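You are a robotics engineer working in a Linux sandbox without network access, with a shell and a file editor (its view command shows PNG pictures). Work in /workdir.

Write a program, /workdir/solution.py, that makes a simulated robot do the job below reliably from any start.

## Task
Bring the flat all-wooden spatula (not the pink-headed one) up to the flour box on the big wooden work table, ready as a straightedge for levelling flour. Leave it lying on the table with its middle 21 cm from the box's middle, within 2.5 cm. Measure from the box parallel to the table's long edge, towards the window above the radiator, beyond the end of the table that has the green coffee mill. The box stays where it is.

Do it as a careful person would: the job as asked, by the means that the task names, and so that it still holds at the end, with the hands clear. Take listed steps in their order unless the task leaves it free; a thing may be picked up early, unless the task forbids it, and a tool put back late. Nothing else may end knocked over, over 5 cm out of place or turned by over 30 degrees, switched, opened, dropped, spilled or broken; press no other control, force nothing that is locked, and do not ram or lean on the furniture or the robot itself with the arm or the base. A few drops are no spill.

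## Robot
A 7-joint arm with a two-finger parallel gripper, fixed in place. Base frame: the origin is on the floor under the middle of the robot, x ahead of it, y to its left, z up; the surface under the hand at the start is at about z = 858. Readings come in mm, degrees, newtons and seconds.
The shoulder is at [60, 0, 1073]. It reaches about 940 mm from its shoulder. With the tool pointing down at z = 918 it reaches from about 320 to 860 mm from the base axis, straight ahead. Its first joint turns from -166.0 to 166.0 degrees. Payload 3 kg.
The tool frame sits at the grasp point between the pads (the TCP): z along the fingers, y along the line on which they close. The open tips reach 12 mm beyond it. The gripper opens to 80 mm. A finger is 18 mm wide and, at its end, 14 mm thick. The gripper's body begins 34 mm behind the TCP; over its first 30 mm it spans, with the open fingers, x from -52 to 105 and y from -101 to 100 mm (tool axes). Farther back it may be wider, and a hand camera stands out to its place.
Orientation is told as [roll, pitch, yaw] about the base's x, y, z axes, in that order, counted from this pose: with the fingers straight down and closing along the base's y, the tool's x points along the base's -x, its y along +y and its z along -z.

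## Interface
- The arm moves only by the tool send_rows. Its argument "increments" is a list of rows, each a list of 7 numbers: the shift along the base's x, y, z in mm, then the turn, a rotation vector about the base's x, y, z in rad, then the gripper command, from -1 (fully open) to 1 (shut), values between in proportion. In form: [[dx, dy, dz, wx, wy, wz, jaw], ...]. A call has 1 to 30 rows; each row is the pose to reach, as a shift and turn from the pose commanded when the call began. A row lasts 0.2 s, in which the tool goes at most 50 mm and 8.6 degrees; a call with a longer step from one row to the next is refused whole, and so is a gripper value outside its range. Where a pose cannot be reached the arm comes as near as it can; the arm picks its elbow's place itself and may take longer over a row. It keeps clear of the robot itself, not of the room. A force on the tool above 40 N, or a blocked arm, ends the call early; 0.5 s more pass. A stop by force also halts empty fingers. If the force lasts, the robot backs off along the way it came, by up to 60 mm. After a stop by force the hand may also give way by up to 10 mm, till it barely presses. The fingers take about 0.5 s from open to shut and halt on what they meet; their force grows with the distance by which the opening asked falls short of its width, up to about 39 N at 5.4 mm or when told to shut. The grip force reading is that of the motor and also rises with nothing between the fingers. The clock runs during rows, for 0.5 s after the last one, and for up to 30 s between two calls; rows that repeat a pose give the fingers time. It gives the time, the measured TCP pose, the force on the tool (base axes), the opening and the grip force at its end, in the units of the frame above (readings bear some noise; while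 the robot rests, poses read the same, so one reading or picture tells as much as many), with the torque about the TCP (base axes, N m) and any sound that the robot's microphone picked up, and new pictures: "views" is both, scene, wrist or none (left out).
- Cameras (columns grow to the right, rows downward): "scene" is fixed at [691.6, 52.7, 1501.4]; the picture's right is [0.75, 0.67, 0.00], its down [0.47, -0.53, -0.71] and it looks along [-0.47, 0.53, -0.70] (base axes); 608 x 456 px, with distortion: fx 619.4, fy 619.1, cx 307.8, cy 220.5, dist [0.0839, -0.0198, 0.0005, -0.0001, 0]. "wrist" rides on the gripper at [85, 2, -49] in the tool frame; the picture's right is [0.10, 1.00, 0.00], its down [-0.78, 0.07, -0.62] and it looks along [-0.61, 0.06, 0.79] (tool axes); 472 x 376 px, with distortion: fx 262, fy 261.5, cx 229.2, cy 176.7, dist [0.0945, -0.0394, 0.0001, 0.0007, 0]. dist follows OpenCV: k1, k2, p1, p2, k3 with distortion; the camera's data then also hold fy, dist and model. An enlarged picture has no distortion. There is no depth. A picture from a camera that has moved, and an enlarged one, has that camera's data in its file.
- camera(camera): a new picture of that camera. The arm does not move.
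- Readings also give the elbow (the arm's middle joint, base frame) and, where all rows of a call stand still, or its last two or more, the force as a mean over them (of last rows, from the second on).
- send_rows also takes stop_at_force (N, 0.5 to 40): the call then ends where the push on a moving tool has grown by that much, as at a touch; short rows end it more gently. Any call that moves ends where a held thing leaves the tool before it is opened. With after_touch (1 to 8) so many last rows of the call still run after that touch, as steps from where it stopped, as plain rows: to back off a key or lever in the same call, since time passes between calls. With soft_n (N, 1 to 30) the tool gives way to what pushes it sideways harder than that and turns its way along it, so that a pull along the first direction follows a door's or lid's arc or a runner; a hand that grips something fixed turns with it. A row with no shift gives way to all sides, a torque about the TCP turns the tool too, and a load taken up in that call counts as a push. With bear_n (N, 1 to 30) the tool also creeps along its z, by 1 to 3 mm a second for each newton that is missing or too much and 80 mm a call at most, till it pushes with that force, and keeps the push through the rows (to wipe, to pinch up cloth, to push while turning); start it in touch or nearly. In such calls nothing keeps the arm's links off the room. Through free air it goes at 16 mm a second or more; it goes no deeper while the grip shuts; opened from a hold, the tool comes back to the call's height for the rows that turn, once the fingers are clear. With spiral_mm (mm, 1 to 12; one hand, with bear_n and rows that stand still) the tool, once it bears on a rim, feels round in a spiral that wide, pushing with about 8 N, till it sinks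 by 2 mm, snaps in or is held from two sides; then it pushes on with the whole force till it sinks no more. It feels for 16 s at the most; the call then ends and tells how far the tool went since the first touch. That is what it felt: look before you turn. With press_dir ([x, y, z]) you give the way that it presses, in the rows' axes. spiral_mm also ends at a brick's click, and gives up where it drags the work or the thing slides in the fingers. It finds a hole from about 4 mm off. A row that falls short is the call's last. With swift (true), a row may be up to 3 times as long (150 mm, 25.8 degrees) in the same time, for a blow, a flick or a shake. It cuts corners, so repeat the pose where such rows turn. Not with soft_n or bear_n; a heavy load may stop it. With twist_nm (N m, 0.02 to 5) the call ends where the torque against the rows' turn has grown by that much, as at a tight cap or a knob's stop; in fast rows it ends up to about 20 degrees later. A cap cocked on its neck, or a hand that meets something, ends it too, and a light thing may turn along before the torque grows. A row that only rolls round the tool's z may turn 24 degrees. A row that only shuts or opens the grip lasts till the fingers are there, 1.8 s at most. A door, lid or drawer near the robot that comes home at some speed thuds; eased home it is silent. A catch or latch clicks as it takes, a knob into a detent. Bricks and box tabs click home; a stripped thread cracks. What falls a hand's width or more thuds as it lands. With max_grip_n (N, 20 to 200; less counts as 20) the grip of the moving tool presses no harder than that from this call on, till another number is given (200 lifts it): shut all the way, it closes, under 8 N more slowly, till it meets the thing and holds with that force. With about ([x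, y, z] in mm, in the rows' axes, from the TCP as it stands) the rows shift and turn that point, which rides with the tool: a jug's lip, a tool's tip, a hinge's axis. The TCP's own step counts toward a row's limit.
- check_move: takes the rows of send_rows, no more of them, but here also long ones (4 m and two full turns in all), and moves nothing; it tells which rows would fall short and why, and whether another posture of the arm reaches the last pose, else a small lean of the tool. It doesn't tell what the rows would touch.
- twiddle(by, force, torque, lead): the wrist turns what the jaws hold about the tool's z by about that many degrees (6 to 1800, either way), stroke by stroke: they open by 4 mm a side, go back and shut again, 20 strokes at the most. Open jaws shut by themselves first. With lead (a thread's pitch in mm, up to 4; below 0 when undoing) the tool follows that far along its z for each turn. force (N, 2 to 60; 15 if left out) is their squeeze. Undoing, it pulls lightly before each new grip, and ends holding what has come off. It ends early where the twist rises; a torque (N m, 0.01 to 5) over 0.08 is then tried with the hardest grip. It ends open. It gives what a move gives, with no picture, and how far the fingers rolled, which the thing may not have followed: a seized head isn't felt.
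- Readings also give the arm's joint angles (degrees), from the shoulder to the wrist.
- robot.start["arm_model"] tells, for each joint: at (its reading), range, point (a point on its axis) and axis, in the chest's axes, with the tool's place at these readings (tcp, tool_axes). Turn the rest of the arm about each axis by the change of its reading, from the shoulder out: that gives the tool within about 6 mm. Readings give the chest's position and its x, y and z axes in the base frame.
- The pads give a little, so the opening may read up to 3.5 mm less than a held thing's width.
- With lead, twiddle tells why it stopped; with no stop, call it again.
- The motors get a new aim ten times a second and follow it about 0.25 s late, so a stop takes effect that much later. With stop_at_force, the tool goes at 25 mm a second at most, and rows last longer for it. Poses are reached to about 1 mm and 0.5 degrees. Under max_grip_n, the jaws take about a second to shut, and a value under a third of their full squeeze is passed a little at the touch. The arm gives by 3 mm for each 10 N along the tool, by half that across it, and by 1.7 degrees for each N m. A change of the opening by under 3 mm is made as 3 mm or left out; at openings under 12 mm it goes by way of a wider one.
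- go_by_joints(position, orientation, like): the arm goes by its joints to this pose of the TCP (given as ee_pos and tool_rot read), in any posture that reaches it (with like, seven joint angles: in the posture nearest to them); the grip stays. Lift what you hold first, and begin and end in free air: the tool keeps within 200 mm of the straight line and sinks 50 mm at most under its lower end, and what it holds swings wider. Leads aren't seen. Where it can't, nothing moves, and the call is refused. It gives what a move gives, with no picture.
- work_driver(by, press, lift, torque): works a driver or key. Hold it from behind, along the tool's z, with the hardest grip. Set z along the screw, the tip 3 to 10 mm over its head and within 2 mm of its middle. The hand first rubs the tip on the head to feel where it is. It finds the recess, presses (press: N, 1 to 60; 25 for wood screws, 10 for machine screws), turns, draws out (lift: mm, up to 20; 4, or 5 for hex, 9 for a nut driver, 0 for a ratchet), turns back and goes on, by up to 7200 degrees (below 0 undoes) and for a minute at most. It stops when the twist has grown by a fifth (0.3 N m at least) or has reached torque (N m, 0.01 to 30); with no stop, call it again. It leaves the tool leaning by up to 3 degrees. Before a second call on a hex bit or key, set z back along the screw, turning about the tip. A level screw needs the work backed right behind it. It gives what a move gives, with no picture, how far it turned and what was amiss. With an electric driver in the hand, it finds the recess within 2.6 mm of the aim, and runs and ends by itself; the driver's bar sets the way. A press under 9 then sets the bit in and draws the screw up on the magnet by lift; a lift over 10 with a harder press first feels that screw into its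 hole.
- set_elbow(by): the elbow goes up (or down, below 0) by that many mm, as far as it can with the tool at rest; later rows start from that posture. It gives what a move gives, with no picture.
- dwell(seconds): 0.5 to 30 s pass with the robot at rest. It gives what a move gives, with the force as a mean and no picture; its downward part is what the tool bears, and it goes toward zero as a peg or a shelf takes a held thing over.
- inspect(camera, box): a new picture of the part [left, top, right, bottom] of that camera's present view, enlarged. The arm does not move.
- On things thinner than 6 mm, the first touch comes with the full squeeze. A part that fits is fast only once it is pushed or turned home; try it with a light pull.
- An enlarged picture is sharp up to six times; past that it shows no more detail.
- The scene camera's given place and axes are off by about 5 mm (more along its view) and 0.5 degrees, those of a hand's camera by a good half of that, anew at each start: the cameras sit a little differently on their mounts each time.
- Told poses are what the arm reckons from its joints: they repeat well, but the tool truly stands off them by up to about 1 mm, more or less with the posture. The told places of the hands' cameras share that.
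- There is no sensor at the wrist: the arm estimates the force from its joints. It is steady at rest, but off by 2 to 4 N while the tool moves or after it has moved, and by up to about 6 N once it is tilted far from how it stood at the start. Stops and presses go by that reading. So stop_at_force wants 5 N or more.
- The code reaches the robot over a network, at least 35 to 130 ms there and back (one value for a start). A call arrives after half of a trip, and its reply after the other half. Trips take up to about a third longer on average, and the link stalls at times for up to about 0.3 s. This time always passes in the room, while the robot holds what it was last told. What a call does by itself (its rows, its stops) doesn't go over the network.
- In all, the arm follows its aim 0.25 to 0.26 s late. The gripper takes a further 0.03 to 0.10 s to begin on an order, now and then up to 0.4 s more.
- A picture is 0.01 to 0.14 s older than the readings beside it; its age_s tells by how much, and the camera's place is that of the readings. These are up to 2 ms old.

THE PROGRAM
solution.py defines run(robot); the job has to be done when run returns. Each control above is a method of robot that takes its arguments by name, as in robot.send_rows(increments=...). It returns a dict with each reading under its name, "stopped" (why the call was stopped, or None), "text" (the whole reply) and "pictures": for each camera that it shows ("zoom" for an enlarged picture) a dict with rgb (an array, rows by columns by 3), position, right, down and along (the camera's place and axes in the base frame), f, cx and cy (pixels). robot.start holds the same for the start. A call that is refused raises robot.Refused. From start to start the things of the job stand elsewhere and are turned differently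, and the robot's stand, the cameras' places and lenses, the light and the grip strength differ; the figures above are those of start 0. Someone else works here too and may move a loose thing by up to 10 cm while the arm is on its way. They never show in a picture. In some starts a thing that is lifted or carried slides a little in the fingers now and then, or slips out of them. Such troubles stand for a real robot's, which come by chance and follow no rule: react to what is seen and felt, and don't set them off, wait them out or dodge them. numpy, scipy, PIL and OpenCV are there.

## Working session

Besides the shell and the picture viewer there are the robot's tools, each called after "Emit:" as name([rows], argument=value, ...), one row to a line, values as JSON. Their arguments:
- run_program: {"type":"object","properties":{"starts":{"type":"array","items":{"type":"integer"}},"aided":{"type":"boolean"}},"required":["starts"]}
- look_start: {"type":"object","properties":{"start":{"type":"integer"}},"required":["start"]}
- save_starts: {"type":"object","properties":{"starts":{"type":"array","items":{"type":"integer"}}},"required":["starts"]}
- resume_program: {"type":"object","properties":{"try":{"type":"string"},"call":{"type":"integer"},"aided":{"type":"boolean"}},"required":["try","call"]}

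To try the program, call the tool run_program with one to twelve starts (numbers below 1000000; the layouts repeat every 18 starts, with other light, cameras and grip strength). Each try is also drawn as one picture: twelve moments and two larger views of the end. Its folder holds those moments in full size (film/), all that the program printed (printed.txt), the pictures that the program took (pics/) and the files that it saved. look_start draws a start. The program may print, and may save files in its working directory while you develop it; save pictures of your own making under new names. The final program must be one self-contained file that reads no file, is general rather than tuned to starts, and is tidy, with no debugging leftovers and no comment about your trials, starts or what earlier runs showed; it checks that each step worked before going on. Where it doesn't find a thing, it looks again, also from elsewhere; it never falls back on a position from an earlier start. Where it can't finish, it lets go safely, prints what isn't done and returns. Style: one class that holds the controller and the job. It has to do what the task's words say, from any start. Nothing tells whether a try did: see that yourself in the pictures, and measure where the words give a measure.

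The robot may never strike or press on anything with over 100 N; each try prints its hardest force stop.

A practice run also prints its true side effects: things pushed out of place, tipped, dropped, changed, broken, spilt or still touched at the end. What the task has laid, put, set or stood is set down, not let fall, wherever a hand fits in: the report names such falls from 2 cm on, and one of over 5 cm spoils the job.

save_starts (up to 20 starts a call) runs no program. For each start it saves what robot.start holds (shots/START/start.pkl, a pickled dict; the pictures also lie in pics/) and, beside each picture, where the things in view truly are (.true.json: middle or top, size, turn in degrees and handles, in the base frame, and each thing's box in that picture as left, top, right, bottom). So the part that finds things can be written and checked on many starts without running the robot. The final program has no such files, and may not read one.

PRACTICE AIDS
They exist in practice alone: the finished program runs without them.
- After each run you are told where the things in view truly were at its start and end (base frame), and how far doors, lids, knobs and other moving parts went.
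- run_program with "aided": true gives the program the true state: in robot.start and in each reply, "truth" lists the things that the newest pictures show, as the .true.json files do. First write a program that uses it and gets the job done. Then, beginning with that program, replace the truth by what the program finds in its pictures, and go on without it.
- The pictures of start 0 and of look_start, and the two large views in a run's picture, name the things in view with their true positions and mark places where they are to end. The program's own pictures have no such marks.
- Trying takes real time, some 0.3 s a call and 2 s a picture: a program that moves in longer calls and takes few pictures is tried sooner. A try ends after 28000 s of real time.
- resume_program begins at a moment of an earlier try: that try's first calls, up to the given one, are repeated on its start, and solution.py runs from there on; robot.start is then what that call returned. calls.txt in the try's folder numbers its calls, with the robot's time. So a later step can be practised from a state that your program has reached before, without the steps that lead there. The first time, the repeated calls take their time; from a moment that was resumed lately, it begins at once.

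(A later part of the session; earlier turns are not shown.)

Emit:
run_program(starts=[4026,4027,4028,4029,4030,4031,180013,270012,360009,450007,540016,630001])

```text
start 4026: the program ran to its end; ended at 210 s after 141 calls; force stops 0; side effects: none; picture: runs/038_start4026/film.png
truly, at the start (base frame, mm): wooden spatula middle [297.0, 311.0, 862.0], turned 85.0 degrees; work table top [794.0, 568.0, 857.0], turned 92.0 degrees; timer dial middle [599.0, 237.0, 907.0], turned to 0.0 degrees (shut 0.0, open 330.0); wind-up timer middle [599.0, 237.0, 877.0], turned -69.0 degrees; cheese cube middle [625.0, 20.0, 876.0], turned 124.0 degrees; stewed apple piece middle [401.0, -140.0, 872.0], turned 124.0 degrees; cheese cube middle [656.0, 41.0, 876.0], turned 124.0 degrees; stewed apple bowl middle [415.0, -163.0, 883.0], turned 124.0 degrees; cheese cube middle [646.0, -10.0, 876.0], turned 124.0 degrees; saucer middle [651.0, 16.0, 868.0], turned -9.0 degrees; stewed apple piece middle [435.0, -170.0, 872.0], turned 123.0 degrees; stewed apple piece middle [401.0, -180.0, 871.0], turned 130.0 degrees; cheese cube middle [676.0, 11.0, 876.0], turned 124.0 degrees
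truly, at the end (base frame, mm): wooden spatula middle [633.0, 698.0, 863.0], turned 52.0 degrees; work table top [794.0, 568.0, 857.0], turned 92.0 degrees; timer dial middle [599.0, 237.0, 907.0], turned to 0.0 degrees (shut 0.0, open 330.0); wind-up timer middle [599.0, 237.0, 877.0], turned -69.0 degrees
truly, parts that move: timer dial turns from 0 (shut) to 330 (open) degrees: 0 at the start, 0 to 0 on the way, 0 at the end
The spatula slipped out of the fingers; looking for it again.
Done: the spatula lies 9 mm from its place by the flour box.

start 4027: the program ran to its end; ended at 105 s after 68 calls; force stops 0; side effects: none; picture: runs/038_start4027/film.png
truly, at the start (base frame, mm): wooden spatula middle [389.0, 135.0, 867.0], turned 91.0 degrees; work table top [873.0, 386.0, 861.0], turned 83.0 degrees; stewed apple piece middle [417.0, -231.0, 876.0], turned 41.0 degrees; stewed apple piece middle [377.0, -237.0, 875.0], turned 47.0 degrees; stewed apple bowl middle [396.0, -248.0, 887.0], turned 41.0 degrees; cheese cube middle [609.0, -141.0, 881.0], turned 131.0 degrees; timer dial middle [642.0, 108.0, 912.0], turned to 0.0 degrees (shut 0.0, open 330.0); stewed apple piece middle [391.0, -269.0, 877.0], turned 41.0 degrees; cheese cube middle [637.0, -116.0, 881.0], turned 131.0 degrees; wind-up timer middle [642.0, 108.0, 881.0], turned -66.0 degrees; saucer middle [635.0, -142.0, 873.0], turned -2.0 degrees; cheese cube middle [633.0, -168.0, 881.0], turned 131.0 degrees; cheese cube middle [661.0, -144.0, 881.0], turned 131.0 degrees
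truly, at the end (base frame, mm): wooden spatula middle [643.0, 327.0, 867.0], turned 121.0 degrees; work table top [873.0, 386.0, 861.0], turned 83.0 degrees; timer dial middle [642.0, 108.0, 912.0], turned to 0.0 degrees (shut 0.0, open 330.0); wind-up timer middle [642.0, 108.0, 881.0], turned -66.0 degrees; flour box middle [665.0, 536.0, 951.0], turned 83.0 degrees
truly, parts that move: timer dial turns from 0 (shut) to 330 (open) degrees: 0 at the start, 0 to 0 on the way, 0 at the end
Done: the spatula lies 6 mm from its place by the flour box.

start 4028: the program ran to its end; ended at 115 s after 86 calls; force stops 0; side effects: none; picture: runs/038_start4028/film.png
truly, at the start (base frame, mm): wooden spatula middle [566.0, 372.0, 858.0], turned 92.0 degrees; work table top [836.0, 520.0, 852.0], turned 91.0 degrees; timer dial middle [666.0, 181.0, 902.0], turned to 0.0 degrees (shut 0.0, open 330.0); wind-up timer middle [666.0, 181.0, 872.0], turned -145.0 degrees
truly, at the end (base frame, mm): wooden spatula middle [694.0, 512.0, 858.0], turned 51.0 degrees; work table top [836.0, 520.0, 852.0], turned 91.0 degrees; timer dial middle [666.0, 181.0, 902.0], turned to 0.0 degrees (shut 0.0, open 330.0); wind-up timer middle [666.0, 181.0, 872.0], turned -145.0 degrees; food mill crank middle [981.0, 330.0, 1084.0], turned to -0.0 degrees (shut 0.0, open 360.0); flour box middle [690.0, 722.0, 942.0], turned 91.0 degrees; mill paddle middle [980.0, 375.0, 1000.0], turned to -0.0 degrees (shut 0.0, open 360.0); food mill middle [987.0, 342.0, 957.0], turned -89.0 degrees
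truly, parts that move: timer dial turns from 0 (shut) to 330 (open) degrees: 0 at the start, 0 to 0 on the way, 0 at the end; food mill crank turns from 0 (shut) to 360 (open) degrees: -0 at the start, -0 to -0 on the way, -0 at the end; mill paddle turns from 0 (shut) to 360 (open) degrees: -0 at the start, -0 to -0 on the way, -0 at the end
Done: the spatula lies 4 mm from its place by the flour box.

start 4029: the program ran to its end; ended at 85 s after 57 calls; force stops 0; side effects: none; picture: runs/038_start4029/film.png
truly, at the start (base frame, mm): wooden spatula middle [375.0, 621.0, 868.0], turned 94.0 degrees; work table top [886.0, 471.0, 862.0], turned 88.0 degrees; timer dial middle [613.0, 151.0, 912.0], turned to 0.0 degrees (shut 0.0, open 330.0); wind-up timer middle [613.0, 151.0, 882.0], turned -80.0 degrees; flour box middle [656.0, 578.0, 952.0], turned 88.0 degrees
truly, at the end (base frame, mm): wooden spatula middle [646.0, 366.0, 868.0], turned 130.0 degrees; work table top [886.0, 471.0, 862.0], turned 88.0 degrees; timer dial middle [613.0, 151.0, 912.0], turned to 0.0 degrees (shut 0.0, open 330.0); wind-up timer middle [613.0, 151.0, 882.0], turned -80.0 degrees; flour box middle [656.0, 578.0, 952.0], turned 88.0 degrees
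truly, parts that move: timer dial turns from 0 (shut) to 330 (open) degrees: 0 at the start, 0 to 0 on the way, 0 at the end
Done: the spatula lies 5 mm from its place by the flour box.

start 4030: the program ran to its end; ended at 95 s after 66 calls; force stops 0; side effects: none; picture: runs/038_start4030/film.png
truly, at the start (base frame, mm): wooden spatula middle [425.0, 362.0, 864.0], turned -177.0 degrees; work table top [279.0, 778.0, 859.0], turned 176.0 degrees; silicone spatula middle [-160.0, 289.0, 865.0], turned 154.0 degrees; flour box middle [-90.0, 769.0, 949.0], turned 176.0 degrees; walnut middle [-278.0, 638.0, 878.0], turned -40.0 degrees; walnut middle [-303.0, 616.0, 878.0], turned 12.0 degrees; walnut bowl middle [-305.0, 647.0, 882.0], turned -176.0 degrees; walnut middle [-294.0, 667.0, 878.0], turned 35.0 degrees
truly, at the end (base frame, mm): wooden spatula middle [124.0, 755.0, 865.0], turned 135.0 degrees; work table top [279.0, 778.0, 859.0], turned 176.0 degrees; flour box middle [-90.0, 769.0, 949.0], turned 176.0 degrees
truly, parts that move: timer dial turns from 0 (shut) to 330 (open) degrees: 0 at the start, 0 to 0 on the way, 0 at the end
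Done: the spatula lies 5 mm from its place by the flour box.

start 4031: the program ran to its end; ended at 117 s after 82 calls; force stops 0; side effects: none; picture: runs/038_start4031/film.png
truly, at the start (base frame, mm): wooden spatula middle [507.0, 645.0, 875.0], turned 89.0 degrees; work table top [869.0, 459.0, 869.0], turned 89.0 degrees
truly, at the end (base frame, mm): wooden spatula middle [724.0, 468.0, 875.0], turned 50.0 degrees; work table top [869.0, 459.0, 869.0], turned 89.0 degrees; timer dial middle [643.0, 142.0, 919.0], turned to 0.0 degrees (shut 0.0, open 330.0); wind-up timer middle [643.0, 142.0, 889.0], turned -127.0 degrees; food mill crank middle [1006.0, 264.0, 1101.0], turned to -0.0 degrees (shut 0.0, open 360.0); flour box middle [727.0, 676.0, 959.0], turned 89.0 degrees; mill paddle middle [1007.0, 309.0, 1017.0], turned to -0.0 degrees (shut 0.0, open 360.0); food mill middle [1013.0, 275.0, 974.0], turned -91.0 degrees
truly, parts that move: timer dial turns from 0 (shut) to 330 (open) degrees: 0 at the start, 0 to 0 on the way, 0 at the end; food mill crank turns from 0 (shut) to 360 (open) degrees: -0 at the start, -0 to -0 on the way, -0 at the end; mill paddle turns from 0 (shut) to 360 (open) degrees: -0 at the start, -0 to -0 on the way, -0 at the end
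Done: the spatula lies 4 mm from its place by the flour box.

start 180013: the program ran to its end; ended at 108 s after 67 calls; force stops 0; side effects: none; picture: runs/038_start180013/film.png
truly, at the start (base frame, mm): wooden spatula middle [389.0, 135.0, 870.0], turned 91.0 degrees; work table top [873.0, 386.0, 864.0], turned 83.0 degrees; silicone spatula middle [390.0, 687.0, 870.0], turned 67.0 degrees
truly, at the end (base frame, mm): wooden spatula middle [639.0, 327.0, 870.0], turned 121.0 degrees; work table top [873.0, 386.0, 864.0], turned 83.0 degrees; timer dial middle [642.0, 108.0, 914.0], turned to 0.0 degrees (shut 0.0, open 330.0); wind-up timer middle [642.0, 108.0, 884.0], turned -66.0 degrees; flour box middle [665.0, 536.0, 954.0], turned 83.0 degrees
truly, parts that move: timer dial turns from 0 (shut) to 330 (open) degrees: 0 at the start, 0 to 0 on the way, 0 at the end
Done: the spatula lies 3 mm from its place by the flour box.

start 270012: the program ran to its end; ended at 104 s after 68 calls; force stops 0; side effects: none; picture: runs/038_start270012/film.png
truly, at the start (base frame, mm): wooden spatula middle [297.0, 311.0, 874.0], turned 85.0 degrees; work table top [794.0, 568.0, 869.0], turned 92.0 degrees
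truly, at the end (base frame, mm): wooden spatula middle [635.0, 695.0, 875.0], turned 49.0 degrees; work table top [794.0, 568.0, 869.0], turned 92.0 degrees; timer dial middle [599.0, 237.0, 919.0], turned to 0.0 degrees (shut 0.0, open 330.0); wind-up timer middle [599.0, 237.0, 889.0], turned -69.0 degrees
truly, parts that move: timer dial turns from 0 (shut) to 330 (open) degrees: 0 at the start, 0 to 0 on the way, 0 at the end
Done: the spatula lies 6 mm from its place by the flour box.

start 360009: the program ran to its end; ended at 108 s after 68 calls; force stops 0; side effects: none; picture: runs/038_start360009/film.png
truly, at the start (base frame, mm): wooden spatula middle [418.0, 185.0, 856.0], turned 86.0 degrees; work table top [853.0, 446.0, 850.0], turned 84.0 degrees; flour box middle [606.0, 575.0, 940.0], turned 84.0 degrees; timer dial middle [552.0, 107.0, 901.0], turned to 0.0 degrees (shut 0.0, open 330.0); wind-up timer middle [552.0, 107.0, 870.0], turned -148.0 degrees
truly, at the end (base frame, mm): wooden spatula middle [584.0, 373.0, 856.0], turned 122.0 degrees; work table top [853.0, 446.0, 850.0], turned 84.0 degrees; timer dial middle [552.0, 107.0, 901.0], turned to 0.0 degrees (shut 0.0, open 330.0); wind-up timer middle [552.0, 107.0, 870.0], turned -148.0 degrees; flour box middle [606.0, 575.0, 940.0], turned 84.0 degrees
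truly, parts that move: timer dial turns from 0 (shut) to 330 (open) degrees: 0 at the start, 0 to 0 on the way, 0 at the end
Done: the spatula lies 5 mm from its place by the flour box.

start 450007: the program ran to its end; ended at 96 s after 66 calls; force stops 0; side effects: none; picture: runs/038_start450007/film.png
truly, at the start (base frame, mm): wooden spatula middle [352.0, 339.0, 858.0], turned 171.0 degrees; work table top [442.0, 763.0, 852.0], turned 175.0 degrees; orange half middle [-260.0, 447.0, 871.0], turned 173.0 degrees; orange half middle [-233.0, 345.0, 871.0], turned 173.0 degrees; silicone spatula middle [-7.0, 285.0, 859.0], turned 166.0 degrees; walnut middle [-161.0, 719.0, 872.0], turned -10.0 degrees; walnut middle [-130.0, 729.0, 872.0], turned -62.0 degrees; orange half middle [-385.0, 494.0, 871.0], turned -170.0 degrees; ramekin middle [-337.0, 628.0, 874.0], turned 126.0 degrees; cherry middle [-352.0, 617.0, 867.0], turned 170.0 degrees; walnut bowl middle [-152.0, 749.0, 876.0], turned 162.0 degrees; cherry middle [-348.0, 644.0, 867.0], turned -73.0 degrees; flour box middle [50.0, 730.0, 942.0], turned 175.0 degrees; walnut middle [-181.0, 759.0, 872.0], turned -157.0 degrees; orange half middle [-444.0, 356.0, 871.0], turned 153.0 degrees; cream jug middle [-463.0, 636.0, 903.0], turned -95.0 degrees
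truly, at the end (base frame, mm): wooden spatula middle [262.0, 716.0, 858.0], turned 135.0 degrees; work table top [442.0, 763.0, 852.0], turned 175.0 degrees; flour box middle [50.0, 730.0, 942.0], turned 175.0 degrees
truly, parts that move: timer dial turns from 0 (shut) to 330 (open) degrees: 0 at the start, 0 to 0 on the way, 0 at the end
Done: the spatula lies 4 mm from its place by the flour box.

start 540016: the program ran to its end; ended at 87 s after 58 calls; force stops 0; side effects: none; picture: runs/038_start540016/film.png
truly, at the start (base frame, mm): wooden spatula middle [325.0, 369.0, 864.0], turned -177.0 degrees; work table top [179.0, 785.0, 859.0], turned 176.0 degrees; timer dial middle [456.0, 537.0, 909.0], turned to 0.0 degrees (shut 0.0, open 330.0); wind-up timer middle [456.0, 537.0, 879.0], turned -13.0 degrees; cheese cube middle [701.0, 528.0, 878.0], turned -160.0 degrees
truly, at the end (base frame, mm): wooden spatula middle [20.0, 762.0, 864.0], turned 135.0 degrees; work table top [179.0, 785.0, 859.0], turned 176.0 degrees; flour box middle [-190.0, 776.0, 949.0], turned 176.0 degrees; mill paddle middle [337.0, 915.0, 1007.0], turned to -0.0 degrees (shut 0.0, open 360.0)
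truly, parts that move: timer dial turns from 0 (shut) to 330 (open) degrees: 0 at the start, 0 to 0 on the way, 0 at the end; citrus press lever turns from 0 (shut) to 95 (open) degrees: 95 at the start, 95 to 95 on the way, 95 at the end; mill paddle turns from 0 (shut) to 360 (open) degrees: -0 at the start, -0 to -0 on the way, -0 at the end
Done: the spatula lies 2 mm from its place by the flour box.

start 630001: the program ran to its end; ended at 124 s after 80 calls; force stops 0; side effects: none; picture: runs/038_start630001/film.png
truly, at the start (base frame, mm): wooden spatula middle [497.0, 128.0, 870.0], turned 89.0 degrees; work table top [842.0, 497.0, 865.0], turned 88.0 degrees; timer dial middle [641.0, 127.0, 915.0], turned to 0.0 degrees (shut 0.0, open 330.0); wind-up timer middle [641.0, 127.0, 885.0], turned -149.0 degrees; cheese cube middle [647.0, -42.0, 884.0], turned 101.0 degrees; stewed apple piece middle [407.0, -169.0, 880.0], turned 97.0 degrees; cheese cube middle [654.0, -78.0, 884.0], turned 101.0 degrees; cheese cube middle [683.0, -35.0, 884.0], turned 101.0 degrees; saucer middle [669.0, -56.0, 876.0], turned -33.0 degrees; stewed apple bowl middle [410.0, -197.0, 890.0], turned 97.0 degrees; cheese cube middle [690.0, -71.0, 884.0], turned 101.0 degrees; stewed apple piece middle [389.0, -206.0, 879.0], turned 103.0 degrees; stewed apple piece middle [424.0, -212.0, 880.0], turned 97.0 degrees
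truly, at the end (base frame, mm): wooden spatula middle [564.0, 507.0, 870.0], turned 124.0 degrees; work table top [842.0, 497.0, 865.0], turned 88.0 degrees; flour box middle [573.0, 714.0, 955.0], turned 88.0 degrees; timer dial middle [641.0, 127.0, 915.0], turned to 0.0 degrees (shut 0.0, open 330.0); wind-up timer middle [641.0, 127.0, 885.0], turned -149.0 degrees
truly, parts that move: timer dial turns from 0 (shut) to 330 (open) degrees: 0 at the start, 0 to 0 on the way, 0 at the end; food mill crank turns from 0 (shut) to 360 (open) degrees: -0 at the start, -0 to -0 on the way, -0 at the end
Done: the spatula lies 3 mm from its place by the flour box.
```

```bash
cd /workdir && python3 - <<'E'
import numpy as np
R={4014:(535,575,507,782,97),4015:(563,505,573,714,88),4016:(635,492,472,617,142),4017:(563,363,577,572,85),4018:(571,371,595,579,84),4019:(619,514,594,721,96),4020:(573,508,567,718,91),4021:(365,705,230,863,130),4022:(535,636,524,840,91),4023:(580,366,606,575,84),4024:(512,617,502,823,94),4025:(593,652,570,859,96),4027:(643,327,665,536,83),4028:(694,512,690,722,91),4029:(646,366,656,578,88),4030:(124,755,-90,769,176),4031:(724,468,727,676,89),180013:(639,327,665,536,83),360009:(584,373,606,575,84),450007:(262,716,50,730,175),540016:(20,762,-190,776,176),630001:(564,507,573,714,88)}
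e={k:round(float(np.hypot(x-bx+210*np.cos(np.radians(a)),y-by+210*np.sin(np.radians(a)))),1) for k,(x,y,bx,by,a) in R.items()}
e[4026]=round(float(np.hypot(633-626,698-691)),1);e[270012]=round(float(np.hypot(635-626,695-691)),1)
print(e,len(e),max(e.values()))
E
grep -c slipped runs/03[78]_*/printed.txt | grep -v ":0"; grep -n "open(\|pickle\|imwrite\|truth" solution.py; grep -c "^class " solution.py; cmp job.py solution.py && echo final
```

```text
{4014: 2.8, 4015: 2.8, 4016: 5.0, 4017: 4.3, 4018: 2.2, 4019: 3.6, 4020: 2.3, 4021: 2.9, 4022: 9.5, 4023: 4.1, 4024: 5.8, 4025: 2.1, 4027: 3.6, 4028: 0.3, 4029: 3.4, 4030: 4.6, 4031: 2.1, 180013: 0.7, 360009: 6.8, 450007: 5.1, 540016: 0.8, 630001: 3.3, 4026: 9.9, 270012: 9.8} 24 9.9
runs/037_start4014/printed.txt:1
runs/037_start4015/printed.txt:1
runs/037_start4016/printed.txt:2
runs/037_start4019/printed.txt:2
runs/037_start4022/printed.txt:2
runs/038_start4026/printed.txt:1
1
final
```

View /workdir/runs/038_start4026/film.png

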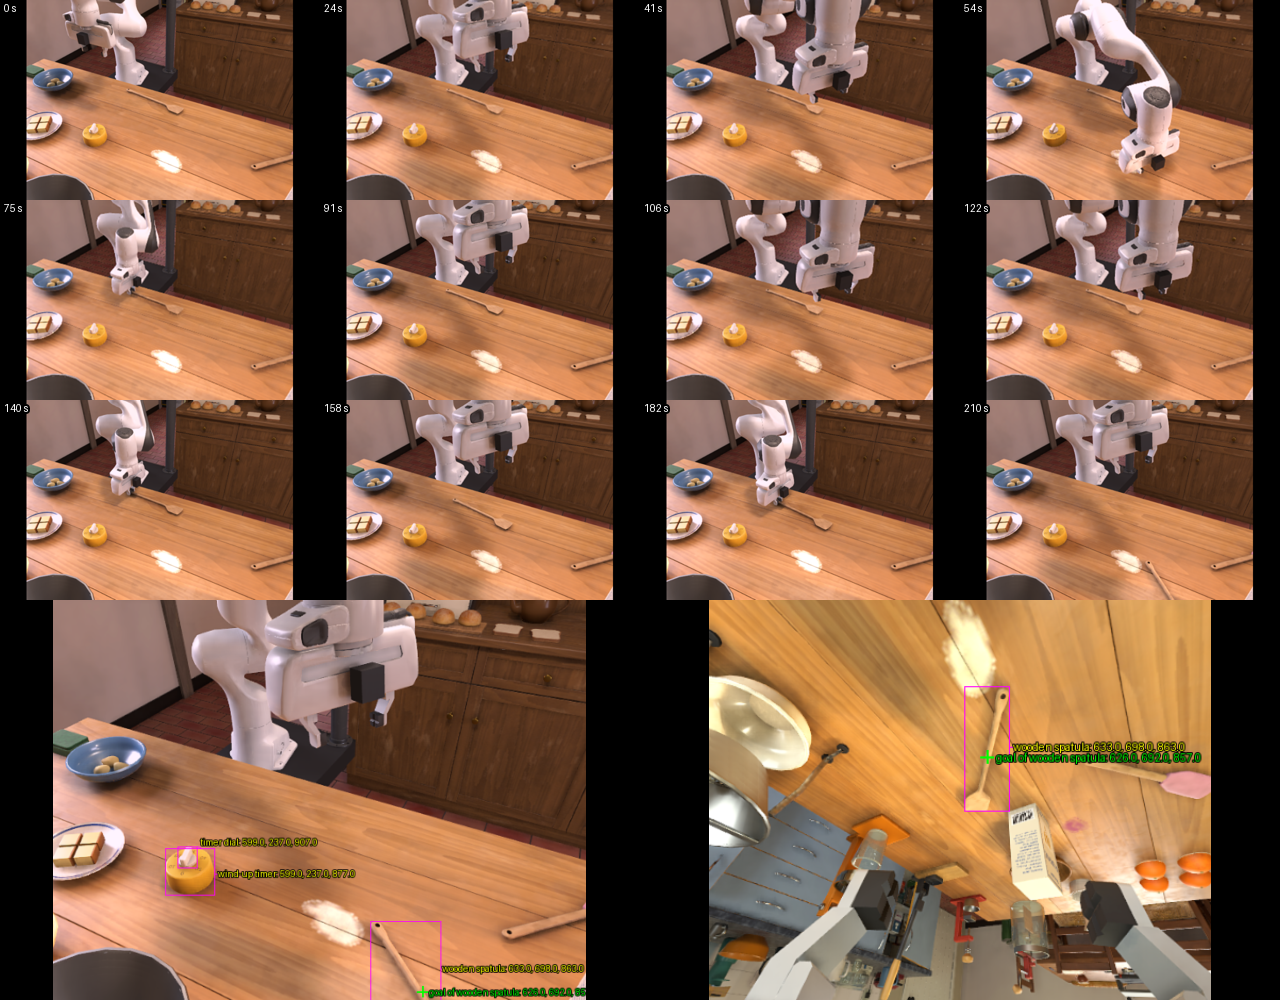

